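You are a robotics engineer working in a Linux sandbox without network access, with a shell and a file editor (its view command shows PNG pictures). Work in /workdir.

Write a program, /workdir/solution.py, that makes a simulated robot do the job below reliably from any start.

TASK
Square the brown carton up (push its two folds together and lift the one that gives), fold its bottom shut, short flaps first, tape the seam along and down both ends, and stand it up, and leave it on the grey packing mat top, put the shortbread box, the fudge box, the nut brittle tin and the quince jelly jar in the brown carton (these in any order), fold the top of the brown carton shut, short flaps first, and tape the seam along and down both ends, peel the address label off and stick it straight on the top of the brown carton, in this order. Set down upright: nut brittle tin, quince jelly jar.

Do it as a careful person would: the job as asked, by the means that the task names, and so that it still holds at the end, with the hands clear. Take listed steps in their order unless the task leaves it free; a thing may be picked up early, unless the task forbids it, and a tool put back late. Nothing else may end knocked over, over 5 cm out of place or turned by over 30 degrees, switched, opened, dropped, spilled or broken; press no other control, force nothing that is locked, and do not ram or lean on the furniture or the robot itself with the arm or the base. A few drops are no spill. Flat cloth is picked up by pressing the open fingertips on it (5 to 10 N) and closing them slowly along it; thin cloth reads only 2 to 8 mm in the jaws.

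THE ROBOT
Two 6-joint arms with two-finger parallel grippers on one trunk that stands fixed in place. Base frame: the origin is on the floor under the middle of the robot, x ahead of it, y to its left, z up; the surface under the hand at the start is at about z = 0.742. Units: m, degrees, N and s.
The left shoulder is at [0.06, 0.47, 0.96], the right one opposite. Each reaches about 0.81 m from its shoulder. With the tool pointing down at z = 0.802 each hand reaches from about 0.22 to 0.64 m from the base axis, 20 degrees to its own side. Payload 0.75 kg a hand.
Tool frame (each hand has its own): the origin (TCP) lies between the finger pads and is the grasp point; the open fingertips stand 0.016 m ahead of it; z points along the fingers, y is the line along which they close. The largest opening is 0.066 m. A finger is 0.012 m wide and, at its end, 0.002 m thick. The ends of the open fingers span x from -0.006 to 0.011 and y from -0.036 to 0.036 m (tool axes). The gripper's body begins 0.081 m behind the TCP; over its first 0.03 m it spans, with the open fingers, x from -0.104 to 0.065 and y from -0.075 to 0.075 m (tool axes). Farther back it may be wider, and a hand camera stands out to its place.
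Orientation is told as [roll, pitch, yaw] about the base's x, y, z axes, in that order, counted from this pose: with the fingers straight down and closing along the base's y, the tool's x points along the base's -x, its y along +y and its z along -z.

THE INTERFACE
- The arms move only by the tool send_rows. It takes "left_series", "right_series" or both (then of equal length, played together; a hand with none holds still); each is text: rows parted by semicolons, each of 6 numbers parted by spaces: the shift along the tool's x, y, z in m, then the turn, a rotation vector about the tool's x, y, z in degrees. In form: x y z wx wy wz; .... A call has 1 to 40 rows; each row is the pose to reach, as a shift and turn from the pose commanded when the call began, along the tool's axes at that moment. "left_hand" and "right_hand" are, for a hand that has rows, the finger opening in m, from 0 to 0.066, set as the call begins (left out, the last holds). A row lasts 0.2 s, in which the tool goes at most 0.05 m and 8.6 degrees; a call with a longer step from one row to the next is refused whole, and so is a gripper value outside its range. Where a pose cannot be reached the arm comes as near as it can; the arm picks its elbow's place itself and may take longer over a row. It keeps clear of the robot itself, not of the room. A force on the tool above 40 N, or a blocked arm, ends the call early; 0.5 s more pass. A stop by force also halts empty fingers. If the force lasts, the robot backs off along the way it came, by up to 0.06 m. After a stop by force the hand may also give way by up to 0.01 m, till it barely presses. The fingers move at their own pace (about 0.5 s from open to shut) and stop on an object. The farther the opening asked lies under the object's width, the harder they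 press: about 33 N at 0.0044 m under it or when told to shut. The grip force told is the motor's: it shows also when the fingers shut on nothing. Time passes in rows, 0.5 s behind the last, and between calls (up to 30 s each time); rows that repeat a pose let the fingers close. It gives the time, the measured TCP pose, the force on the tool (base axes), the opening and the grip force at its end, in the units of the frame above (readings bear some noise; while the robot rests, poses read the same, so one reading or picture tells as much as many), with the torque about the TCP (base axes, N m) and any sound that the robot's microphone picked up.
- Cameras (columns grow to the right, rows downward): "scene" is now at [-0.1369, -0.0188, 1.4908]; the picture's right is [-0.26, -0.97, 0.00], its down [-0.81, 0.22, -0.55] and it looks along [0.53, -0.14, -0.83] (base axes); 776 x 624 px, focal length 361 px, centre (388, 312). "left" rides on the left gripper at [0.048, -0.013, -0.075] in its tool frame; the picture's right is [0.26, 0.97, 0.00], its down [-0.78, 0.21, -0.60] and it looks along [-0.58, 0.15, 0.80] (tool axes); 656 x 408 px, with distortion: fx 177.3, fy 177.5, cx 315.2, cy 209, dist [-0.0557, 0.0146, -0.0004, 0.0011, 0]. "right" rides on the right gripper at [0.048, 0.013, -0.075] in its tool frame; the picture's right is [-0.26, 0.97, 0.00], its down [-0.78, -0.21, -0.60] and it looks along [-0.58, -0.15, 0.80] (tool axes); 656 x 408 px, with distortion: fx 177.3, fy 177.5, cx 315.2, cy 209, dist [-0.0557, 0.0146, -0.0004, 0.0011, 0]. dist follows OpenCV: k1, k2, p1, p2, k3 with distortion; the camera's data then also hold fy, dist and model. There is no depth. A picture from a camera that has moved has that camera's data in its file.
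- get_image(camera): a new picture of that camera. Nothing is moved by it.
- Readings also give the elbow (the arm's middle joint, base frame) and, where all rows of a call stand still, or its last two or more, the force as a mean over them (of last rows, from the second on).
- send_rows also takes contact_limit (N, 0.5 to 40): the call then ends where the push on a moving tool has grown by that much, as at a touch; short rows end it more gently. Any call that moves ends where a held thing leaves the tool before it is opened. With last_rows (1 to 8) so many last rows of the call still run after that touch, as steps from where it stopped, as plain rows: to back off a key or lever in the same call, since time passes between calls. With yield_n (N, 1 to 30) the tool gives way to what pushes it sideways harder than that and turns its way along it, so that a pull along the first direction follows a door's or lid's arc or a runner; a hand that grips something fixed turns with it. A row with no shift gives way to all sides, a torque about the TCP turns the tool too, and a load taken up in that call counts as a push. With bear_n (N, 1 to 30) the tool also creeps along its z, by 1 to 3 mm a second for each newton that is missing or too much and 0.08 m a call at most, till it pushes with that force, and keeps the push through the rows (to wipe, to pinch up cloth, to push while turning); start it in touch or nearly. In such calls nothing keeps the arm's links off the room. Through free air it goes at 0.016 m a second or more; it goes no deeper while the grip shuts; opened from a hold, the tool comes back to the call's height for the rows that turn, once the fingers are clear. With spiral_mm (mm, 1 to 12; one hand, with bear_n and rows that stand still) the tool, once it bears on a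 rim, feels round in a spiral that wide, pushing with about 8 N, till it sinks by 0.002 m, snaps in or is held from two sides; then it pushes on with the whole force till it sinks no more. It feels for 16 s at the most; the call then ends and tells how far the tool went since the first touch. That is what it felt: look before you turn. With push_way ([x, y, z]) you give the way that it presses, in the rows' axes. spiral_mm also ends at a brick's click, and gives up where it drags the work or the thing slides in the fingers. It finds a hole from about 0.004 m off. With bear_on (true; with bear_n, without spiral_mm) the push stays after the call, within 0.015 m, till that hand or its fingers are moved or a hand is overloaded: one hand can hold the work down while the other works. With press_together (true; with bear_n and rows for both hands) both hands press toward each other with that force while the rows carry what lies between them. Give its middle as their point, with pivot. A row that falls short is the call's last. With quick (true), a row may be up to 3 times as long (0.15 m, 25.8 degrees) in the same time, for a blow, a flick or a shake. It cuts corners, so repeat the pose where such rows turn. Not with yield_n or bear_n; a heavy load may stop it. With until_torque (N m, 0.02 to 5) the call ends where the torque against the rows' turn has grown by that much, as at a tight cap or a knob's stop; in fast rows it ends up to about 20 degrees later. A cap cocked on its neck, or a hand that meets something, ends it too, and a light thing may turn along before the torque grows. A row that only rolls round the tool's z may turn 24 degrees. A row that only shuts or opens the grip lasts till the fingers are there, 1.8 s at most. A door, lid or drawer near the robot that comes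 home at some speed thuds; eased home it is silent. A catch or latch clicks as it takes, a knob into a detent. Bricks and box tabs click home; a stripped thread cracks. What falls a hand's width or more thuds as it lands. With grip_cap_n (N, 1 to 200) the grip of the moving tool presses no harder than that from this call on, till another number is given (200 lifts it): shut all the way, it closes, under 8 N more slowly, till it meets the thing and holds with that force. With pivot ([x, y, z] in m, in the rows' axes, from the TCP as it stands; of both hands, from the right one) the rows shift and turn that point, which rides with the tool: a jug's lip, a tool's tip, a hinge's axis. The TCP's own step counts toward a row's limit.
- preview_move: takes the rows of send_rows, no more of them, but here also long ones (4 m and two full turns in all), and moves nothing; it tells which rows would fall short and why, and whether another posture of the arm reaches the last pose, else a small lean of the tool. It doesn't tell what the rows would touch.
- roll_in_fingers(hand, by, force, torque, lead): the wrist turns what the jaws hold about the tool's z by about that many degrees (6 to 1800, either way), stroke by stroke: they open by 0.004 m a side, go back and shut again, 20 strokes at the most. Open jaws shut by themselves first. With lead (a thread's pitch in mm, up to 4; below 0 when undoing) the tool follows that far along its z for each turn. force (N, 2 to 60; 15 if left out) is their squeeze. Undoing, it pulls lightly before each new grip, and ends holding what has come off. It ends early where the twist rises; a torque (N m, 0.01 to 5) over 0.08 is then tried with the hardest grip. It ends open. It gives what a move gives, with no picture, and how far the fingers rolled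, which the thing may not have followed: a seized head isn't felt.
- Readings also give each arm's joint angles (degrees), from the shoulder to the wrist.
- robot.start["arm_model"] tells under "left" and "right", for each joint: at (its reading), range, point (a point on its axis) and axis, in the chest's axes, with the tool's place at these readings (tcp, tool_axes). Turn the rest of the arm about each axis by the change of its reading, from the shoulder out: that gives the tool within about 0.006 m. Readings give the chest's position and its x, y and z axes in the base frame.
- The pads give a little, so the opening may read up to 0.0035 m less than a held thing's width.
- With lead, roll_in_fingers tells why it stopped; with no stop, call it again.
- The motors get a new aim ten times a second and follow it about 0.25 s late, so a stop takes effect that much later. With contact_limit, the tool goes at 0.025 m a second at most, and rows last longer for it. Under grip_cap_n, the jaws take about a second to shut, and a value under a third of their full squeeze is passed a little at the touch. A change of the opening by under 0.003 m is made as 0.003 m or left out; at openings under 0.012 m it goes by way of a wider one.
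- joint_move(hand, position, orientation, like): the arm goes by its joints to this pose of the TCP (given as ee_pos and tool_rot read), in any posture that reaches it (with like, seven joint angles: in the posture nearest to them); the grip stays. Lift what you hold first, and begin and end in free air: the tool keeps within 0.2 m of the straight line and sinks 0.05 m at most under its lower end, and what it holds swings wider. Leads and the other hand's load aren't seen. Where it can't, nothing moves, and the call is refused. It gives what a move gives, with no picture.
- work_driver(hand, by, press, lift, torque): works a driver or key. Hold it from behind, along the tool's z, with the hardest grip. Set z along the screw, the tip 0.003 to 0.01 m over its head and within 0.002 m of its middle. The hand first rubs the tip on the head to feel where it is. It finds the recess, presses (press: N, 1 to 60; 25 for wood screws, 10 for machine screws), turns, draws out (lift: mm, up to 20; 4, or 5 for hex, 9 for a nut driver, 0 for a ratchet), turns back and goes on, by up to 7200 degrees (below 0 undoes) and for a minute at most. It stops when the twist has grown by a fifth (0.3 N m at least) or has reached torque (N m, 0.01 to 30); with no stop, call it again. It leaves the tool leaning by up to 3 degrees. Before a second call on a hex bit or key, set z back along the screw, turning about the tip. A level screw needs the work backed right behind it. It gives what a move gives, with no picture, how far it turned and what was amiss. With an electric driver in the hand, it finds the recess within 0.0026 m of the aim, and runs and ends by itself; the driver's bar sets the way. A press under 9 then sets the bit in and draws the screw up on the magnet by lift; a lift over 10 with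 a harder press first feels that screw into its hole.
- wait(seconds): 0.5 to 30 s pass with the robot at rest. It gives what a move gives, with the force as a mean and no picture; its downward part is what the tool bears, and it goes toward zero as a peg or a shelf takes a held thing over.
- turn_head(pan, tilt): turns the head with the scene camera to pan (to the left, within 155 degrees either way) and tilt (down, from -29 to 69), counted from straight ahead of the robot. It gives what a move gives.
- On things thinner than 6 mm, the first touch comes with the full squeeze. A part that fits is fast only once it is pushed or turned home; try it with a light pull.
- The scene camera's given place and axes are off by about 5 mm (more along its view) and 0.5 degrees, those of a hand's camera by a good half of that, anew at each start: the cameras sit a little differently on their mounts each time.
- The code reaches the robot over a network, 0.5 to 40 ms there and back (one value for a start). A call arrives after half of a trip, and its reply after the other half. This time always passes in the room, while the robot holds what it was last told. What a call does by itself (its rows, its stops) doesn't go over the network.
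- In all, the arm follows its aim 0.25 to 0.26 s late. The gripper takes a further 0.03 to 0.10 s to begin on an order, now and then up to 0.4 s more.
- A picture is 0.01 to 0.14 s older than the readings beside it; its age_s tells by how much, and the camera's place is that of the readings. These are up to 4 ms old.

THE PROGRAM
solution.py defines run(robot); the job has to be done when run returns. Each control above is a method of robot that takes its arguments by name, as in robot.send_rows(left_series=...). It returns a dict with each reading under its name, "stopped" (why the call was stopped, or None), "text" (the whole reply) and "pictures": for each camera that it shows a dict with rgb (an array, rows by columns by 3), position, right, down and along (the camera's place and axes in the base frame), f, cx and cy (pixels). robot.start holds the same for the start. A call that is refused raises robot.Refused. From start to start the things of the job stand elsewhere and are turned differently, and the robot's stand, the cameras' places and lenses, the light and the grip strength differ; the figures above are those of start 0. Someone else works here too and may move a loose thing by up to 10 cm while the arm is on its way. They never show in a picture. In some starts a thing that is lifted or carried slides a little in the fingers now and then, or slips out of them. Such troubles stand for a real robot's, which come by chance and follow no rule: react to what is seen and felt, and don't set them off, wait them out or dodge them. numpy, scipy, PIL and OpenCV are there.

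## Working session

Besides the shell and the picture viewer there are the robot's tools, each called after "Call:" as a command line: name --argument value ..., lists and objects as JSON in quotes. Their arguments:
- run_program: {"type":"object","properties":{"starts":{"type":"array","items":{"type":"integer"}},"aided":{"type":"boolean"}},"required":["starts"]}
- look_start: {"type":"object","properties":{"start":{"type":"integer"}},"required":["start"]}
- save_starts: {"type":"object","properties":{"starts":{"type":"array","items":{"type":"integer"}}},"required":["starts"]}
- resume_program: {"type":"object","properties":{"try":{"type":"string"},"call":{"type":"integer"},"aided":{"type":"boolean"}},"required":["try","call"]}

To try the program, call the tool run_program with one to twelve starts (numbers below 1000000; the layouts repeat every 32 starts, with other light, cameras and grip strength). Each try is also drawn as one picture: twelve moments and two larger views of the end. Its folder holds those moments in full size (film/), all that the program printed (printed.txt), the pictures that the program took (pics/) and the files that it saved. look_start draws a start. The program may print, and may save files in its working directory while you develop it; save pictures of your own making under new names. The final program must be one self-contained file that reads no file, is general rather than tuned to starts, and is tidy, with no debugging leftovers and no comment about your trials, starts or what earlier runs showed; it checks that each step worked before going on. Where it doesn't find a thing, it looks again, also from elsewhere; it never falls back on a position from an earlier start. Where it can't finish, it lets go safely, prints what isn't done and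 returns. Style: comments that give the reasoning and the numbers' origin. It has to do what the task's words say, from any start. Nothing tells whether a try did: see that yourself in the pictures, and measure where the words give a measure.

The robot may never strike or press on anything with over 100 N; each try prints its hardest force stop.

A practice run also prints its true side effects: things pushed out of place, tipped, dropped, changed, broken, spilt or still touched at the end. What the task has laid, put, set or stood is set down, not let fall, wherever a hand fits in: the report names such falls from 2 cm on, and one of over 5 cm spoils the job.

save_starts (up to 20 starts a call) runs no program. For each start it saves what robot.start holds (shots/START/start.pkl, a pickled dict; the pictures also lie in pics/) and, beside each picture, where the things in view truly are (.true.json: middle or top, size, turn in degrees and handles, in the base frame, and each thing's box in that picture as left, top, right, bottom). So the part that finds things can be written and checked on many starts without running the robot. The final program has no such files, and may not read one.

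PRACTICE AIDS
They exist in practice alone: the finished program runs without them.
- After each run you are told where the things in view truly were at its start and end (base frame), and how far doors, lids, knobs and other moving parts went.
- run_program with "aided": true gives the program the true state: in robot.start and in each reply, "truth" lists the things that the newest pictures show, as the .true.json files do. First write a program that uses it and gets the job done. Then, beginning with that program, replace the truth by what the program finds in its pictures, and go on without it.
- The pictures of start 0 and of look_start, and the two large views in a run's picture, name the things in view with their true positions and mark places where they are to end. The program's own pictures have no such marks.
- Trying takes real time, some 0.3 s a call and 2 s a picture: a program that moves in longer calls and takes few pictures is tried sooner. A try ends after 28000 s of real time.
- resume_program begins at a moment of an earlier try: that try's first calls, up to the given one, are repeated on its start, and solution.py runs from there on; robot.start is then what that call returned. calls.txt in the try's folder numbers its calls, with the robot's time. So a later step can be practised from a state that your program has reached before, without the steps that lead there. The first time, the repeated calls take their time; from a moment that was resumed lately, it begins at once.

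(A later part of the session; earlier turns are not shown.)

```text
truly, at the start (base frame, m): brown carton middle [0.433, -0.204, 0.743], turned -57.0 degrees; grey packing mat top top [0.46, -0.26, 0.741], turned -90.0 degrees; shortbread box middle [0.363, 0.082, 0.76], turned -4.0 degrees; brown carton inside top [0.396, -0.228, 0.82], turned -57.0 degrees; fudge box middle [0.309, -0.008, 0.758], turned 87.0 degrees; nut brittle tin middle [0.419, 0.001, 0.771], turned -136.0 degrees; quince jelly jar middle [0.478, 0.104, 0.769], turned -84.0 degrees; address label middle [0.562, 0.033, 0.815], turned -94.0 degrees; brown carton back bottom flap middle [0.44, -0.378, 0.752], turned to 0.0 degrees (shut 90.0, open 0.0); brown carton back wall middle [0.515, -0.329, 0.752], turned to 178.0 degrees (shut 90.0, open 0.0); brown carton back top flap middle [0.589, -0.281, 0.752], turned to 0.0 degrees (shut 90.0, open 0.0); brown carton front bottom flap middle [0.359, -0.252, 0.743], turned to 0.0 degrees (shut 90.0, open 0.0); red tape gun middle [0.465, -0.586, 0.769], turned 3.0 degrees; brown carton left bottom flap middle [0.343, -0.22, 0.75], turned to 0.0 degrees (shut 90.0, open 0.0); brown carton left wall middle [0.414, -0.174, 0.75], turned to 2.0 degrees (shut 90.0, open 0.0); label feeder middle [0.588, 0.031, 0.777], turned -94.0 degrees
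truly, at the end (base frame, m): brown carton middle [0.518, -0.219, 0.743], turned -120.0 degrees; grey packing mat top top [0.46, -0.26, 0.741], turned -90.0 degrees; shortbread box middle [0.363, 0.082, 0.76], turned -4.0 degrees; brown carton inside top [0.479, -0.197, 0.82], turned -120.0 degrees; fudge box middle [0.308, -0.003, 0.758], turned 82.0 degrees; nut brittle tin middle [0.419, 0.001, 0.771], turned -136.0 degrees; quince jelly jar middle [0.478, 0.104, 0.769], turned -84.0 degrees; address label middle [0.562, 0.033, 0.815], turned -94.0 degrees; brown carton back bottom flap middle [0.423, -0.206, 0.892], turned to 0.0 degrees (shut 90.0, open 0.0); brown carton left bottom flap middle [0.491, -0.096, 0.818], turned to 0.5 degrees (shut 90.0, open 0.0); brown carton right bottom flap middle [0.379, -0.289, 0.817], turned to -0.0 degrees (shut 90.0, open 0.0); brown carton back wall middle [0.499, -0.251, 0.892], turned to 104.4 degrees (shut 90.0, open 0.0); brown carton front bottom flap middle [0.441, -0.174, 0.743], turned to -0.1 degrees (shut 90.0, open 0.0); brown carton right wall middle [0.453, -0.332, 0.817], turned to 75.6 degrees (shut 90.0, open 0.0); brown carton left wall middle [0.565, -0.138, 0.818], turned to 75.6 degrees (shut 90.0, open 0.0); brown carton right top flap middle [0.526, -0.374, 0.817], turned to 0.0 degrees (shut 90.0, open 0.0)
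truly, parts that move: brown carton back bottom flap turns from 90 (shut) to 0 (open) degrees: 0 at the start, 0 to 0 on the way, 0 at the end; brown carton back wall turns from 90 (shut) to 0 (open) degrees: 178 at the start, 53.3 to 178 on the way, 104.4 at the end; brown carton back top flap turns from 90 (shut) to 0 (open) degrees: 0 at the start, 0 to 0 on the way, 0 at the end; brown carton front bottom flap turns from 90 (shut) to 0 (open) degrees: 0 at the start, -0.2 to 0.1 on the way, -0.1 at the end; brown carton left bottom flap turns from 90 (shut) to 0 (open) degrees: 0 at the start, -0.2 to 0.6 on the way, 0.5 at the end; brown carton left wall turns from 90 (shut) to 0 (open) degrees: 2 at the start, 2 to 126.7 on the way, 75.6 at the end; brown carton front top flap turns from 90 (shut) to 0 (open) degrees: 0 at the start, 0 to 0.1 on the way, 0.1 at the end; brown carton left top flap turns from 90 (shut) to 0 (open) degrees: 0 at the start, 0 to 0 on the way, 0 at the end

start 82: the program ran to its end; ended at 202 s after 151 calls; force stops 0; side effects: none; picture: runs/083_start82/film.png
truly, at the start (base frame, m): grey packing mat top top [0.51, -0.21, 0.741], turned -90.0 degrees; shortbread box middle [0.41, 0.175, 0.76], turned 162.0 degrees; brown carton inside top [0.492, -0.185, 0.82], turned -96.0 degrees; fudge box middle [0.386, 0.062, 0.758], turned 44.0 degrees; nut brittle tin middle [0.485, 0.064, 0.771], turned -71.0 degrees; quince jelly jar middle [0.532, 0.142, 0.769], turned -74.0 degrees; address label middle [0.661, 0.126, 0.815], turned -91.0 degrees; brown carton back bottom flap middle [0.433, -0.33, 0.752], turned to 0.0 degrees (shut 90.0, open 0.0); brown carton back wall middle [0.522, -0.338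, 0.752], turned to 178.0 degrees (shut 90.0, open 0.0); brown carton front bottom flap middle [0.448, -0.181, 0.743], turned to 0.0 degrees (shut 90.0, open 0.0); brown carton left bottom flap middle [0.455, -0.146, 0.75], turned to 0.0 degrees (shut 90.0, open 0.0); brown carton left wall middle [0.54, -0.154, 0.75], turned to 2.0 degrees (shut 90.0, open 0.0); brown carton back top flap middle [0.61, -0.347, 0.752], turned to 0.0 degrees (shut 90.0, open 0.0); brown carton front top flap middle [0.625, -0.198, 0.743], turned to 0.0 degrees (shut 90.0, open 0.0); red tape gun middle [0.509, -0.539, 0.769], turned 11.0 degrees; brown carton left top flap middle [0.624, -0.162, 0.75], turned to 0.0 degrees (shut 90.0, open 0.0)
truly, at the end (base frame, m): brown carton middle [0.577, -0.163, 0.743], turned -124.0 degrees; grey packing mat top top [0.51, -0.21, 0.741], turned -90.0 degrees; shortbread box middle [0.41, 0.175, 0.76], turned 162.0 degrees; brown carton inside top [0.54, -0.138, 0.82], turned -124.0 degrees; fudge box middle [0.386, 0.062, 0.758], turned 44.0 degrees; nut brittle tin middle [0.485, 0.064, 0.771], turned -71.0 degrees; quince jelly jar middle [0.532, 0.142, 0.769], turned -74.0 degrees; address label middle [0.661, 0.126, 0.815], turned -91.0 degrees; brown carton back bottom flap middle [0.499, -0.119, 0.897], turned to 0.0 degrees (shut 90.0, open 0.0); brown carton right bottom flap middle [0.442, -0.211, 0.82], turned to -0.0 degrees (shut 90.0, open 0.0); brown carton left bottom flap middle [0.567, -0.026, 0.82], turned to 0.4 degrees (shut 90.0, open 0.0); brown carton back wall middle [0.573, -0.169, 0.897], turned to 93.1 degrees (shut 90.0, open 0.0); brown carton front bottom flap middle [0.504, -0.113, 0.743], turned to -0.1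 degrees (shut 90.0, open 0.0); brown carton right wall middle [0.512, -0.259, 0.82], turned to 86.9 degrees (shut 90.0, open 0.0); brown carton left wall middle [0.638, -0.074, 0.82], turned to 86.9 degrees (shut 90.0, open 0.0); brown carton right top flap middle [0.582, -0.306, 0.82], turned to -0.0 degrees (shut 90.0, open 0.0)
truly, parts that move: brown carton back bottom flap turns from 90 (shut) to 0 (open) degrees: 0 at the start, 0 to 0 on the way, 0 at the end; brown carton back wall turns from 90 (shut) to 0 (open) degrees: 178 at the start, 45 to 178 on the way, 93.1 at the end; brown carton front bottom flap turns from 90 (shut) to 0 (open) degrees: 0 at the start, -1.2 to 0.7 on the way, -0.1 at the end; brown carton left bottom flap turns from 90 (shut) to 0 (open) degrees: 0 at the start, 0 to 0.4 on the way, 0.4 at the end; brown carton left wall turns from 90 (shut) to 0 (open) degrees: 2 at the start, 2 to 135 on the way, 86.9 at the end; brown carton back top flap turns from 90 (shut) to 0 (open) degrees: 0 at the start, -0.9 to 0 on the way, -0.9 at the end; brown carton front top flap turns from 90 (shut) to 0 (open) degrees: 0 at the start, 0 to 0.5 on the way, 0.5 at the end; brown carton left top flap turns from 90 (shut) to 0 (open) degrees: 0 at the start, 0 to 1.3 on the way, 1.3 at the end

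start 88: the program ran to its end; ended at 115 s after 83 calls; force stops 0; side effects: none; picture: runs/083_start88/film.png
truly, at the start (base frame, m): brown carton middle [0.442, -0.282, 0.743], turned -111.0 degrees; grey packing mat top top [0.46, -0.26, 0.741], turned -90.0 degrees; shortbread box middle [0.314, 0.116, 0.76], turned -103.0 degrees; brown carton inside top [0.401, -0.266, 0.82], turned -111.0 degrees; fudge box middle [0.34, -0.027, 0.759], turned -153.0 degrees; nut brittle tin middle [0.476, 0.032, 0.771], turned -5.0 degrees; quince jelly jar middle [0.395, 0.095, 0.769], turned -101.0 degrees; address label middle [0.591, 0.042, 0.815], turned -116.0 degrees; brown carton left bottom flap middle [0.375, -0.219, 0.75], turned to 0.0 degrees (shut 90.0, open 0.0); brown carton front bottom flap middle [0.359, -0.25, 0.743], turned to 0.0 degrees (shut 90.0, open 0.0); brown carton left wall middle [0.455, -0.249, 0.75], turned to 2.0 degrees (shut 90.0, open 0.0); label feeder middle [0.614, 0.03, 0.777], turned -116.0 degrees; brown carton back bottom flap middle [0.306, -0.391, 0.752], turned to 0.0 degrees (shut 90.0, open 0.0); brown carton back wall middle [0.389, -0.422, 0.752], turned to 178.0 degrees (shut 90.0, open 0.0); brown carton left top flap middle [0.534, -0.279, 0.75], turned to 0.0 degrees (shut 90.0, open 0.0); brown carton front top flap middle [0.525, -0.313, 0.743], turned to 0.0 degrees (shut 90.0, open 0.0)
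truly, at the end (base frame, m): brown carton middle [0.495, -0.219, 0.743], turned -113.0 degrees; grey packing mat top top [0.46, -0.26, 0.741], turned -90.0 degrees; shortbread box middle [0.314, 0.116, 0.76], turned -103.0 degrees; brown carton inside top [0.454, -0.201, 0.82], turned -113.0 degrees; fudge box middle [0.34, -0.027, 0.759], turned -153.0 degrees; nut brittle tin middle [0.476, 0.032, 0.771], turned -5.0 degrees; quince jelly jar middle [0.395, 0.095, 0.769], turned -101.0 degrees; address label middle [0.591, 0.042, 0.815], turned -116.0 degrees; brown carton front bottom flap middle [0.413, -0.184, 0.743], turned to 0.1 degrees (shut 90.0, open 0.0); brown carton left bottom flap middle [0.431, -0.153, 0.75], turned to 0.0 degrees (shut 90.0, open 0.0); brown carton left wall middle [0.509, -0.187, 0.75], turned to 2.0 degrees (shut 90.0, open 0.0); brown carton back bottom flap middle [0.354, -0.321, 0.752], turned to 0.0 degrees (shut 90.0, open 0.0); brown carton back wall middle [0.436, -0.356, 0.752], turned to 178.0 degrees (shut 90.0, open 0.0); brown carton left top flap middle [0.587, -0.22, 0.75], turned to 0.0 degrees (shut 90.0, open 0.0); brown carton front top flap middle [0.577, -0.254, 0.743], turned to 0.1 degrees (shut 90.0, open 0.0); brown carton back top flap middle [0.517, -0.392, 0.752], turned to 0.0 degrees (shut 90.0, open 0.0)
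truly, parts that move: brown carton left bottom flap turns from 90 (shut) to 0 (open) degrees: 0 at the start, 0 to 0 on the way, 0 at the end; brown carton front bottom flap turns from 90 (shut) to 0 (open) degrees: 0 at the start, 0 to 0.1 on the way, 0.1 at the end; brown carton left wall turns from 90 (shut) to 0 (open) degrees: 2 at the start, 2 to 2 on the way, 2 at the end; brown carton back bottom flap turns from 90 (shut) to 0 (open) degrees: 0 at the start, 0 to 0 on the way, 0 at the end; brown carton back wall turns from 90 (shut) to 0 (open) degrees: 178 at the start, 178 to 178 on the way, 178 at the end; brown carton left top flap turns from 90 (shut) to 0 (open) degrees: 0 at the start, 0 to 0 on the way, 0 at the end; brown carton front top flap turns from 90 (shut) to 0 (open) degrees: 0 at the start, 0 to 0.1 on the way, 0.1 at the end; brown carton back top flap turns from 90 (shut) to 0 (open) degrees: 0 at the start, 0 to 0 on the way, 0 at the end
Could not x: the left hand cannot reach [ 0.385 -0.17   0.762] [ 67.  90.  12. -20.  44. -59.].
```

```bash
cd /workdir; for s in 72 66 83 65 71 91 87 78 79 82 88; do echo "== $s"; sed -n '/TILT/,$p' runs/083_start$s/log.txt | grep -vE "SEE|^. .*room|TEXT|th10|MARK|back c|under" | sed -E 's/^[-0-9. ]+mat/mat/; s/f\[[^]]*\]//' | cut -c1-130 | head -24; done
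```

```text
== 72
TILT 48 FORCE 7
mat 0.7398 ledge 0.0032 force 7
#117 pin c[495 -215 748] yaw-113 zt90 sk2  | l e[-2 -1 3] F[-5 9 12] w0
    pinned edge z -0.0 tip z 3.2 in 3.6 F[-5 9 12]
    at 7 raised edge z 0.1 tip z 18.9 in 3.4 F[3 -8 -5]
FREE at 7
    again edge z -0.1 tip z 10.2 in 3.3 F[-5 7 14]
#133 th40 c[527 -178 748] yaw-125 zt90 sk2  | l e[6 2 0] F[0 1 9] w0 r e[3 -1 2] F[-2 -0 -5] w60
    after raise edge z 8.5 tip z 0.3 in 12.7 F[0 2 8]
    after raise at 7 raised edge z 8.5 tip z 20.6 in 9.3 F[4 -9 -5]
HOOKED after raise at 7
    roll 25 edge z 8.5 tip z 3.8 in 10.5 F[-0 -0 3]
    roll -25 edge z 8.5 tip z 2.3 in 9.4 F[1 -2 -2]
    roll 0 edge z 8.5 tip z 3.7 in 10.1 F[-2 5 2]
    after roll raised edge z 8.5 tip z 20.2 in 9.5 F[4 -8 -4]
HOOKED after roll
    yaw 20 edge z 8.5 tip z 39.0 in 14.4 F[-3 10 3]
    yaw -20 edge z 8.5 tip z 3.3 in 6.3 F[1 -6 -7]
    yaw 0 edge z 8.5 tip z 1.3 in 6.8 F[-2 7 4]
    after yaw raised edge z 8.5 tip z 19.8 in 7.4 F[4 -9 -5]
HOOKED after yaw
    steep 25 edge z 8.5 tip z 16.4 in 11.3 F[-6 12 1]
    steep 0 edge z 8.5 tip z 1.2 in 7.6 F[3 -9 -5]
    after steep raised edge z 8.5 tip z 19.8 in 7.4 F[4 -8 -5]
== 66
TILT 45 FORCE 7
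mat 0.7401 ledge 0.0035 force 7
#87 pin c[486 -188 748] yaw-126 zt90 sk2  | l e[-1 -2 4] F[-3 8 10] w0
    pinned edge z 0.0 tip z 3.5 in -0.4 F[-3 8 10]
    at 7 raised edge z 0.0 tip z 19.3 in -1.1 F[3 -7 -5]
FREE at 7
    again edge z 0.0 tip z 3.5 in -0.8 F[-3 8 11]
STOP 99 stopped in row 1 (right hand): the force on the tool passed its limit at 40 N (the readings are from after the
RAISE stopped in row 1 (right hand): the force on the tool passed its limit at 40 N (the readings are from after the stop); the co
    after raise edge z 0.0 tip z 3.8 in -0.5 F[-0 1 3]
    after raise at 7 raised edge z 0.0 tip z 34.8 in 0.6 F[5 -7 -5]
FREE after raise at 7
    pressed 10 edge z 0.0 tip z 4.0 in -3.3 F[-2 3 3]
    at 10 raised edge z 0.0 tip z 35.9 in 1.2 F[3 -6 -5]
FREE at 10
    pressed 12 edge z 0.0 tip z 3.8 in -1.9 F[-3 5 5]
    at 12 raised edge z 0.0 tip z 34.2 in 1.4 F[4 -7 -6]
FREE at 12
    pressed 14 edge z 0.0 tip z 0.7 in -4.8 F[-3 5 6]
    at 14 raised edge z 0.0 tip z 32.9 in 0.5 F[4 -8 -5]
FREE at 14
    pressed 17 edge z -0.0 tip z 0.7 in -4.8 F[-4 6 7]
    at 17 raised edge z -0.0 tip z 31.7 in -1.5 F[1 -2 -4]
FREE at 17
== 83
TILT 38 FORCE 7
mat 0.7392 ledge 0.0038 force 7
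#82 pin c[483 -195 748] yaw-112 zt90 sk2  | l e[-2 -1 4] F[-4 8 11] w0
    pinned edge z 0.0 tip z 3.8 in 0.7 F[-4 8 11]
    at 7 raised edge z 0.0 tip z 19.0 in 1.9 F[4 -10 -4]
FREE at 7
    again edge z 0.0 tip z 3.4 in 0.7 F[-6 10 11]
#98 th40 c[497 -180 793] yaw-110 zt90 sk39  | l e[3 -1 4] F[-1 4 8] w0 r e[4 -4 2] F[-2 -1 -5] w60
#100 th110 c[549 -57 812] yaw-111 zt90 sk32  | l e[7 3 1] F[1 2 7] w0 r e[2 -1 1] F[-4 -3 2] w60
#109 held 135 of 135 c[547 -51 816] yaw-113 zt89 sk31  | l e[7 3 1] F[0 2 8] w0 r e[2 -2 1] F[-2 -3 3] w60
    after raise edge z 42.7 tip z 0.7 in 1.2 F[1 3 8]
    after raise at 7 raised edge z 42.7 tip z 19.5 in -5.3 F[4 -10 -4]
HOOKED after raise at 7
    steep 25 edge z 42.6 tip z 42.0 in -17.5 F[-3 7 -0]
    steep 0 edge z 40.5 tip z 1.8 in -6.6 F[5 -10 -4]
    after steep raised edge z 40.4 tip z 18.4 in -5.5 F[3 -8 -5]
HOOKED after steep
    back edge z 40.5 tip z 22.0 in -17.7 F[4 -9 -3]
    after back raised edge z 40.5 tip z 21.7 in -17.9 F[2 -4 -1]
HOOKED after back
    roll 25 edge z 40.5 tip z 2.8 in -17.2 F[-1 5 3]
    roll -25 edge z 40.4 tip z 2.4 in -17.3 F[5 -10 -3]
    roll 0 edge z 40.5 tip z 5.1 in -16.1 F[-3 7 1]
    after roll raised edge z 40.5 tip z 17.6 in -18.3 F[3 -7 -4]
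== 65
TILT 48 FORCE 10
mat 0.7388 ledge 0.0032 force 10
#84 pin c[545 -223 748] yaw-127 zt90 sk2  | l e[-0 0 3] F[-7 9 12] w0
    pinned edge z 0.0 tip z 3.2 in 2.6 F[-7 9 12]
    at 10 raised edge z 0.1 tip z 19.4 in 1.8 F[7 -8 -5]
FREE at 10
    again edge z -0.0 tip z 8.9 in 0.5 F[-6 8 15]
#100 th40 c[562 -212 794] yaw-127 zt90 sk39  | l e[2 -1 3] F[0 -2 9] w0 r e[3 -3 1] F[-2 -1 -5] w60
#102 th110 c[601 -124 830] yaw-121 zt90 sk24  | l e[2 -0 0] F[0 -2 8] w0 r e[1 -3 -0] F[-4 -2 1] w60
#111 held 135 of 135 c[620 -93 820] yaw-116 zt90 sk27  | l e[2 -0 0] F[-0 -0 8] w0 r e[6 -9 -0] F[-5 -5 3] w60
    after raise edge z 53.1 tip z 0.2 in -6.4 F[1 -1 8]
    after raise at 10 raised edge z 53.3 tip z 17.7 in -13.1 F[7 -10 -5]
HOOKED after raise at 10
    back edge z 33.7 tip z 20.8 in -24.4 F[5 -8 -4]
    after back raised edge z 33.7 tip z 20.7 in -23.5 F[-4 6 2]
HOOKED after back
    roll 25 edge z 33.7 tip z 11.5 in -21.2 F[2 -6 10]
    roll -25 edge z 33.7 tip z 3.0 in -24.1 F[-4 5 3]
    roll 0 edge z 33.7 tip z 3.3 in -23.3 F[2 -2 2]
    after roll raised edge z 33.7 tip z 20.5 in -24.0 F[6 -8 -6]
HOOKED after roll
    yaw 20 edge z 33.7 tip z 2.8 in -24.4 F[-4 7 3]
    yaw -20 edge z 33.7 tip z 3.7 in -23.9 F[-6 5 4]
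    yaw 0 edge z 33.7 tip z 1.5 in -25.7 F[5 -8 -5]
== 71
TILT 45 FORCE 10
mat 0.7399 ledge 0.003 force 10
#106 pin c[513 -169 748] yaw-121 zt90 sk2  | l e[-2 -1 3] F[-6 8 14] w0
    pinned edge z 0.1 tip z 3.0 in 1.4 F[-6 8 14]
    at 10 raised edge z 0.1 tip z 19.2 in 2.1 F[3 -5 -5]
FREE at 10
    again edge z -0.2 tip z 8.6 in 0.6 F[-6 9 18]
#121 th40 c[530 -156 794] yaw-119 zt90 sk40  | l e[3 -1 3] F[-1 1 9] w0 r e[3 -2 0] F[-4 -2 -3] w60
#123 th110 c[571 -83 815] yaw-119 zt90 sk110  | l e[3 -1 3] F[-1 1 10] w0 r e[2 -3 0] F[-6 -4 3] w60
#132 held 135 of 135 c[585 -58 798] yaw-118 zt90 sk135  | l e[4 -1 3] F[-0 0 9] w0 r e[3 -3 1] F[-8 -7 6] w60
    after raise edge z -0.0 tip z 3.2 in -1.6 F[-0 2 9]
    after raise at 10 raised edge z 0.1 tip z 19.9 in -3.4 F[3 -5 -5]
FREE after raise at 10
    pressed 12 edge z 0.1 tip z 0.2 in -4.9 F[-8 12 17]
    at 12 raised edge z 0.1 tip z 19.4 in -3.4 F[5 -6 -4]
FREE at 12
    pressed 14 edge z 0.1 tip z 0.1 in -5.1 F[-9 14 19]
    at 14 raised edge z 0.1 tip z 19.7 in -4.2 F[4 -6 -5]
FREE at 14
    pressed 17 edge z 0.1 tip z 0.1 in -5.2 F[-11 16 21]
    at 17 raised edge z 0.1 tip z 21.1 in -4.2 F[4 -6 -5]
FREE at 17
    pressed 21 edge z 0.1 tip z -0.0 in -7.0 F[-12 16 25]
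    at 21 raised edge z 0.1 tip z 17.4 in -5.9 F[2 -4 -4]
== 91
TILT 38 FORCE 10
mat 0.74 ledge 0.0033 force 10
#104 pin c[497 -187 748] yaw-112 zt90 sk2  | l e[-2 -0 3] F[-6 9 15] w0
    pinned edge z 0.1 tip z 3.3 in 2.2 F[-6 9 15]
    at 10 raised edge z 0.1 tip z 20.0 in 2.0 F[3 -5 -4]
FREE at 10
    again edge z -0.1 tip z 9.1 in 1.3 F[-6 13 16]
#120 th40 c[515 -171 792] yaw-110 zt90 sk38  | l e[1 -1 3] F[-0 2 11] w0 r e[4 -4 0] F[-0 -1 -8] w60
#122 th110 c[554 -75 824] yaw-106 zt90 sk21  | l e[1 0 0] F[-0 0 8] w0 r e[3 -2 -0] F[-4 -4 2] w60
#131 held 135 of 135 c[567 -70 827] yaw-102 zt90 sk32  | l e[1 0 0] F[0 1 9] w0 r e[17 -23 2] F[-10 -17 8] w61
STOP 132 stopped in row 3 (right hand): the held thing left the tool; the commanded pose is now the measured one
    after raise edge z 3.1 tip z 0.5 in 6.6 F[2 -4 1]
    after raise at 10 raised edge z 5.3 tip z 34.9 in 9.6 F[4 -9 -5]
HOOKED after raise at 10
    yaw 20 edge z 1.5 tip z 17.0 in 7.7 F[-3 10 2]
    yaw -20 edge z 1.6 tip z 18.8 in 8.7 F[4 -8 -5]
    yaw 0 edge z 2.3 tip z 18.2 in 8.5 F[-3 8 2]
    after yaw raised edge z 2.7 tip z 36.7 in 8.3 F[4 -9 -6]
FREE after yaw
    rehook raised edge z 2.3 tip z 32.9 in 5.5 F[2 -3 -3]
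FREE rehook
#151 end c[541 -112 762] yaw-106 zt90 sk12  | l e[2 0 13] F[4 -8 -2] w0 r e[5 -2 1] F[2 -0 -1] w59
== 87
TILT 48 FORCE 7
mat 0.7401 ledge 0.0032 force 7
#90 pin c[463 -184 748] yaw-129 zt90 sk2  | l e[1 -2 3] F[-5 8 11] w0
    pinned edge z 0.0 tip z 3.2 in 1.7 F[-5 8 11]
    at 7 raised edge z 0.1 tip z 19.8 in 0.7 F[3 -6 -5]
FREE at 7
    again edge z 0.1 tip z 3.3 in -1.3 F[-2 4 10]
RAISE the right hand does not find the mat
    after raise edge z 0.1 tip z 3.5 in -0.4 F[0 1 8]
    after raise at 7 raised edge z 0.1 tip z 18.9 in -3.9 F[3 -6 -5]
FREE after raise at 7
    pressed 10 edge z 0.1 tip z 0.2 in -4.9 F[-8 12 16]
    at 10 raised edge z 0.1 tip z 19.3 in -4.9 F[2 -5 -6]
FREE at 10
    pressed 12 edge z 0.1 tip z 0.1 in -5.5 F[-10 16 21]
    at 12 raised edge z 0.1 tip z 20.1 in -5.1 F[2 -4 -5]
FREE at 12
    pressed 14 edge z 0.1 tip z 0.1 in -6.5 F[-12 18 23]
    at 14 raised edge z 0.1 tip z 18.3 in -4.2 F[3 -6 -5]
FREE at 14
    pressed 17 edge z 0.1 tip z -0.1 in -6.1 F[-13 19 25]
    at 17 raised edge z 0.1 tip z 19.9 in -5.8 F[4 -6 -6]
FREE at 17
    pressed 21 edge z 0.1 tip z 0.1 in -7.5 F[-14 22 28]
== 78
TILT 38 FORCE 7
mat 0.7392 ledge 0.0032 force 7
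#91 pin c[548 -103 748] yaw-112 zt90 sk2  | l e[-1 -1 3] F[-6 7 11] w0
    pinned edge z -0.1 tip z 3.2 in 1.2 F[-6 7 11]
    at 7 raised edge z 0.8 tip z 20.6 in 1.2 F[3 -5 -5]
FREE at 7
    again edge z -0.1 tip z 3.0 in -0.4 F[-5 8 11]
RAISE the right hand has no way to lift the fold
    after raise edge z -0.1 tip z 3.0 in -0.8 F[-5 8 11]
    after raise at 7 raised edge z 0.2 tip z 20.4 in -2.8 F[1 -4 -4]
FREE after raise at 7
    pressed 10 edge z -0.1 tip z 2.9 in -3.8 F[-6 8 14]
    at 10 raised edge z 0.0 tip z 19.5 in -4.3 F[4 -6 -5]
FREE at 10
    pressed 12 edge z 0.0 tip z -0.0 in -6.3 F[-8 9 16]
    at 12 raised edge z 0.0 tip z 19.8 in -5.6 F[3 -4 -4]
FREE at 12
    pressed 14 edge z 0.0 tip z -0.2 in -6.2 F[-10 9 17]
    at 14 raised edge z 0.0 tip z 19.7 in -5.1 F[5 -6 -4]
FREE at 14
    pressed 17 edge z 0.0 tip z -0.1 in -6.9 F[-12 14 21]
    at 17 raised edge z 0.0 tip z 19.1 in -5.6 F[3 -4 -5]
FREE at 17
    pressed 21 edge z 0.0 tip z -0.2 in -7.8 F[-15 16 26]
== 79
TILT 48 FORCE 10
mat 0.7405 ledge 0.003 force 10
#91 pin c[473 -283 748] yaw-121 zt90 sk2  | l e[-1 0 3] F[-4 9 13] w0
    pinned edge z -0.0 tip z 3.0 in 5.8 F[-4 9 13]
    at 10 raised edge z -0.0 tip z 17.0 in 4.6 F[4 -11 -5]
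FREE at 10
    again edge z -0.1 tip z 9.2 in 4.5 F[-4 10 14]
#106 th40 c[488 -270 792] yaw-120 zt90 sk38  | l e[2 -2 3] F[-1 1 10] w0 r e[4 -4 -0] F[-3 -0 2] w60
#108 th110 c[530 -198 816] yaw-120 zt90 sk109  | l e[2 -2 3] F[-0 1 10] w0 r e[3 -4 2] F[-4 -3 3] w60
#114 held 126 of 126 c[540 -180 805] yaw-120 zt90 sk127  | l e[2 -2 3] F[-0 2 9] w0 r e[4 -1 0] F[-2 1 3] w60
    after raise edge z -0.3 tip z 2.8 in 3.0 F[-0 1 9]
    after raise at 10 raised edge z -0.1 tip z 15.0 in -1.9 F[2 -7 -5]
FREE after raise at 10
    pressed 12 edge z -0.1 tip z -0.1 in -0.4 F[-5 11 15]
    at 12 raised edge z -0.2 tip z 15.1 in -1.7 F[3 -9 -5]
FREE at 12
    pressed 14 edge z -0.2 tip z -0.0 in -1.3 F[-5 10 16]
    at 14 raised edge z -0.2 tip z 14.5 in -1.3 F[2 -6 -5]
FREE at 14
    pressed 17 edge z -0.2 tip z -0.2 in -0.5 F[-7 14 19]
    at 17 raised edge z -0.2 tip z 11.2 in -2.4 F[1 -1 -4]
FREE at 17
    pressed 21 edge z -0.2 tip z -0.2 in -1.1 F[-8 16 22]
    at 21 raised edge z -0.2 tip z 16.1 in -1.1 F[2 -8 -5]
== 82
TILT 45 FORCE 10
mat 0.7404 ledge 0.0033 force 10
#93 pin c[528 -226 748] yaw-125 zt90 sk2  | l e[-1 -1 3] F[-4 5 13] w0
    pinned edge z 0.0 tip z 3.3 in 1.5 F[-4 5 13]
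    at 10 raised edge z 0.0 tip z 16.3 in 2.2 F[2 -5 -5]
FREE at 10
    again edge z -0.2 tip z 3.5 in 1.0 F[-4 9 12]
#109 th40 c[543 -213 793] yaw-125 zt90 sk38  | l e[4 -0 3] F[-1 3 9] w0 r e[2 -2 -1] F[-3 -1 -6] w60
#111 th110 c[591 -143 816] yaw-124 zt90 sk109  | l e[5 -0 3] F[-0 2 9] w0 r e[2 -1 1] F[-5 -3 3] w60
#120 held 135 of 135 c[607 -119 799] yaw-124 zt91 sk135  | l e[5 -0 3] F[-1 2 11] w0 r e[1 1 1] F[-7 -4 4] w60
    after raise edge z -0.1 tip z 3.3 in 1.3 F[-1 2 11]
    after raise at 10 raised edge z 0.1 tip z 18.2 in 0.4 F[4 -7 -5]
FREE after raise at 10
    pressed 12 edge z 0.1 tip z 1.8 in -0.7 F[-6 7 13]
    at 12 raised edge z 0.1 tip z 16.4 in -3.2 F[4 -6 -5]
FREE at 12
    pressed 14 edge z 0.1 tip z 0.1 in -3.2 F[-7 10 17]
    at 14 raised edge z 0.1 tip z 15.2 in -4.3 F[2 -4 -4]
FREE at 14
    pressed 17 edge z 0.1 tip z 0.1 in -4.4 F[-11 15 20]
    at 17 raised edge z 0.1 tip z 16.9 in -3.8 F[4 -7 -4]
FREE at 17
    pressed 21 edge z 0.1 tip z -0.0 in -3.9 F[-11 15 23]
    at 21 raised edge z 0.1 tip z 17.4 in -4.1 F[2 -4 -4]
== 88
TILT 38 FORCE 10
-0.2 -1.1 -0.6 -0.9 -0.1 12.8 36.1 98.6 STUCK 82 x the left hand cannot reach [ 0.385 -0.17   0.762] [ 67.  90.  12. -20.  44. -59
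GAVE UP
```

```bash
cd /workdir; for s in 66 87 93; do echo "== $s"; grep -vE "^ +(at|pressed|after)|FREE" runs/083_start$s/log.txt | sed -E 's/^[-0-9. ]+mat/mat/' | cut -c1-170 | sed -n '12,40p'; done; sed -n '95,100p' runs/083_start66/calls.txt | cut -c1-250; grep -n -B6 -A3 "STOP" runs/082_start82/log.txt | head -30 | cut -c1-200
```

```text
== 66
PLACE room 6 nr 40 c[480 -190 748] yaw-120 zt90 sk2 f[0 0 0 0 0 0 0 0]
r drag_the_carton room 25 [15, 0, 0] [35 20 98 3 47 -10] 
#62 SEE c[450 -181 748] yaw-112 zt90 sk2 f[0 0 0 0 0 0 0 0] shown 0.27 err[2 -1 0 0 0] f[0 0 0 0]
#64 dragged c[476 -181 748] yaw-120 zt90 sk2 f[0 0 0 0 0 0 0 0] | r e[-5 8 4] F[-11 -4 15] w66
#67 SEE c[476 -180 748] yaw-121 zt90 sk2 f[0 0 0 0 0 0 0 0] shown 0.29 err[2 -1 0 0 0] f[-0 0 0 0]
--- sub 1  call 68 t 97 real 189
PLACE room 6 nr 0 c[476 -180 748] yaw-121 zt90 sk2 f[0 0 0 0 0 0 0 0]
TILT 45 FORCE 7
r lift_the_fold room 8 [52, 62] [25 -15 160 -2 -17 -88] 
r lift_the_fold room 12 [58, 62] [7 -6 157 -47 -34 -65] 
l pin_the_ledge room 14 [0, 48] [69 27 93 -58 33 -9] 
#70 SEE c[476 -180 748] yaw-121 zt90 sk2 f[0 0 0 0 0 0 0 0] shown 0.25 err[1 -1 0 0 0] f[-0 0 0 0]
mat 0.7401 ledge 0.0035 force 7
#87 pin c[486 -188 748] yaw-126 zt90 sk2 f[-0 0 0 0 0 0 0 0] | l e[-1 -2 4] F[-3 8 10] w0
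    pinned edge z 0.0 tip z 3.5 in -0.4 F[-3 8 10]
    again edge z 0.0 tip z 3.5 in -0.8 F[-3 8 11]
#93 SEE c[485 -188 748] yaw-126 zt90 sk2 f[0 0 0 0 0 0 0 0] shown 0.28 err[1 -1 0 0 0] f[0 0 0 -0]
r lift_the_fold room 10 [52, 62] [25 -14 159 -3 -17 -88] 
STOP 99 stopped in row 1 (right hand): the force on the tool passed its limit at 40 N (the readings are from after the
RAISE stopped in row 1 (right hand): the force on the tool passed its limit at 40 N (the readings are from after the stop); the commanded pose is now the measured one
    rehook raised edge z -0.0 tip z 31.5 in -0.6 F[2 -3 -3]
#132 end c[488 -191 748] yaw-126 zt90 sk2 f[-0 0 0 0 0 0 0 0] | l e[1 -2 12] F[3 -6 -2] w0 r e[0 0 0] F[-3 -1 5] w60
=== MARK 2  call 133 t 172 real 318
== 87
PLACE room -0 nr 9 c[460 -130 748] yaw-104 zt90 sk2 f[0 0 0 0 0 0 0 0]
PLACE room 6 nr 1 c[480 -130 748] yaw-112 zt90 sk2 f[0 0 0 0 0 0 0 0]
PLACE room -0 nr 9 c[460 -130 748] yaw-104 zt90 sk2 f[0 0 0 0 0 0 0 0]
r drag_the_carton room 25 [15, 0, 0] [36 31 80 2 54 -8] 
#56 SEE c[493 -135 748] yaw-97 zt90 sk2 f[0 0 0 0 0 0 0 0] shown 0.27 err[2 1 0 -0 0] f[0 0 0 0]
#58 dragged c[468 -130 748] yaw-104 zt90 sk2 f[0 0 0 0 0 0 0 0] | r e[6 -5 5] F[-6 -9 16] w66
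#61 SEE c[470 -132 748] yaw-104 zt90 sk2 f[0 0 0 0 0 0 0 0] shown 0.28 err[2 -0 0 -0 0] f[-0 0 0 0]
--- sub 1  call 62 t 90 real 170
PLACE room 2 nr 47 c[460 -190 748] yaw-120 zt90 sk2 f[0 0 0 0 0 0 0 0]
r drag_the_carton room 24 [15, 0, 0] [37 28 85 5 53 -17] 
#64 SEE c[470 -132 748] yaw-104 zt90 sk2 f[0 0 0 0 0 0 0 0] shown 0.27 err[2 -0 0 -0 0] f[-0 0 0 0]
#67 dragged c[453 -172 748] yaw-124 zt90 sk2 f[0 0 0 0 0 0 0 0] | r e[-4 12 5] F[-7 -2 14] w66
#70 SEE c[457 -181 748] yaw-124 zt90 sk2 f[0 0 0 0 0 0 0 0] shown 0.32 err[2 -0 0 -1 0] f[-0 0 0 0]
--- sub 1  call 71 t 110 real 206
TILT 48 FORCE 7
r lift_the_fold room 4 [52, 62] [36 -19 163 36 -18 -116] 
r lift_the_fold room 9 [52, 62] [15 -14 159 -43 -21 -60] 
l pin_the_ledge room 14 [0, 48] [69 25 97 -59 30 -9] 
#73 SEE c[457 -181 748] yaw-124 zt90 sk2 f[0 0 0 0 0 0 0 0] shown 0.29 err[1 -0 0 -1 0] f[-0 0 0 0]
mat 0.7401 ledge 0.0032 force 7
#90 pin c[463 -184 748] yaw-129 zt90 sk2 f[-0 0 0 0 0 0 0 0] | l e[1 -2 3] F[-5 8 11] w0
    pinned edge z 0.0 tip z 3.2 in 1.7 F[-5 8 11]
    again edge z 0.1 tip z 3.3 in -1.3 F[-2 4 10]
#96 SEE c[465 -191 750] yaw-130 zt90 sk4 f[0 0 0 0 0 0 0 0] shown 0.31 err[-1 1 2 -1 2] f[0 0 0 -0]
r lift_the_fold room 5 [52, 62] [38 -18 162 40 -19 -118] 
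RAISE the right hand does not find the mat
    rehook raised edge z 0.1 tip z 18.4 in -6.2 F[2 -3 -4]
#141 end c[466 -189 748] yaw-129 zt90 sk2 f[-0 0 0 1 0 0 0 0] | l e[-2 -2 -1] F[3 -6 -2] w0 r e[5 5 0] F[-0 0 1] w60
=== MARK 2  call 142 t 190 real 345
== 93
PLACE room -1 nr 102 c[440 -280 748] yaw-120 zt90 sk2 f[0 0 0 0 0 0 0 0]
PLACE room 4 nr 71 c[480 -250 748] yaw-112 zt90 sk2 f[0 0 0 0 0 0 0 0]
move right nut brittle tin [ 0.6346 -0.0682  0.74  ] [0.3685 0.1398 0.74  ] 34.9663 [33.16760323990158, 45, 0, 0]
#75 recheck nut brittle tin [639 -68 0] score 0.27 err[1 -1 0]
STUCK 75 x the nut brittle tin is not where it was
GAVE UP
95 122.9 s send_rows
96 124.2 s send_rows
97 125.5 s send_rows
98 126.2 s send_rows
99 127.2 s send_rows
100 127.3 s get_image
22-l pin_the_ledge room 6 [0, 48] [63 35 78 -45 30 -29] 
23-#80 SEE c[521 -223 747] yaw-125 zt90 sk2 f[0 0 0 0 0 0 0 0] shown 0.25 err[3 -1 -1 -1 -0] f[-0 0 0 0]
24-0.5 0.5 0.4 -0.4 -0.2 -0.5 -0.4 -0.3 -0.7 mat 0.7407 ledge 0.003
25-#97 pin c[528 -220 748] yaw-130 zt90 sk2 f[-0 0 0 0 0 0 0 0] | l e[-0 -1 3] F[-4 9 14] w0
26-#98 SEE c[526 -227 748] yaw-130 zt90 sk2 f[0 0 0 0 0 0 0 0] shown 0.29 err[2 -1 -0 -1 0] f[0 0 0 0]
27-r lift_the_fold room 13 [52, 62] [17 -10 155 -13 -17 -80] 
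28:STOP 104 stopped in row 1 (right hand): the force on the tool passed its limit at 41 N (the readings are from after the
29-STUCK 104 square the carton up stopped in row 1 (right hand): the force on the tool passed its limit at 41 N (the readings are from after the stop); the commanded pose is now the me
30-#114 SEE c[533 -236 748] yaw-131 zt90 sk2 f[0 0 0 0 0 0 0 0] shown 0.30 err[2 -1 -0 -1 0] f[0 0 0 0]
31-#115 thing nut brittle tin [484 58 0] score 1.23 err[3 -0 0]
--
90-#207 down c[447 -105 871] yaw-31 zt1 sk87 f[-5 70 -1 70 0 0 -0 1] | r e[-1 -1 -1] F[-6 -4 -3] w2
91-#211 SEE c[448 -110 867] yaw-31 zt0 sk87 f[-0 70 0 72 0 0 0 0] shown 0.26 err[5 -0 -1 1 -0] f[1 0 1 2]
92---- sub 5  call 212 t 322 real 879
93-r crease_a_flap room 13 [20, 1] [31 41 36 8 85 -24] 
94-#214 SEE c[448 -110 867] yaw-31 zt0 sk87 f[-0 70 0 72 0 0 0 0] shown 0.25 err[5 -0 -1 1 0] f[1 0 1 2]
95-#216 in c[448 -104 868] yaw-32 zt0 sk87 f[-1 131 -1 70 0 0 1 1] | r e[1 1 4] F[1 1 5] w60
96:STOP 217 stopped in row 2 (right hand): the held thing left the tool; the commanded pose is now the measured one
97:STOP 219 stopped in row 2 (right hand): the held thing left the tool; the commanded pose is now the measured one
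98-#222 creased c[447 -106 868] yaw-33 zt0 sk89 f[-1 170 -1 70 0 0 0 1] | r e[1 -1 0] F[4 1 1] w9
99-#227 SEE c[455 -115 867] yaw-33 zt0 sk88 f[0 123 -1 70 0 0 0 0] shown 0.26 err[4 -1 -1 1 -1] f[1 2 1 0]
100---- sub 5  call 228 t 355 real 965
101-r crease_a_flap room 16 [10, -1] [53 31 51 0 88 -1] 
102-#230 SEE c[455 -115 867] yaw-33 zt0 sk88 f[0 124 -1 70 0 0 0 0] shown 0.23 err[3 -0 -1 0 1] f[1 3 -0 0]
103-#234 in c[455 -109 868] yaw-34 zt0 sk88 f[-1 103 -1 124 1 0 0 1] | r e[2 0 3] F[1 1 5] w60
104:STOP 235 stopped in row 2 (right hand): the held thing left the tool; the commanded pose is now the measured one
105-#239 creased c[461 -112 868] yaw-34 zt0 sk87 f[-1 103 -1 172 1 0 1 1] | r e[-1 2 -1] F[0 2 4] w7
106-#244 SEE c[455 -112 867] yaw-32 zt0 sk88 f[0 103 -1 102 0 0 0 0] shown 0.27 err[4 -1 -1 -0 1] f[1 1 1 -70]
107---- sub 5  call 245 t 384 real 1036
--
```

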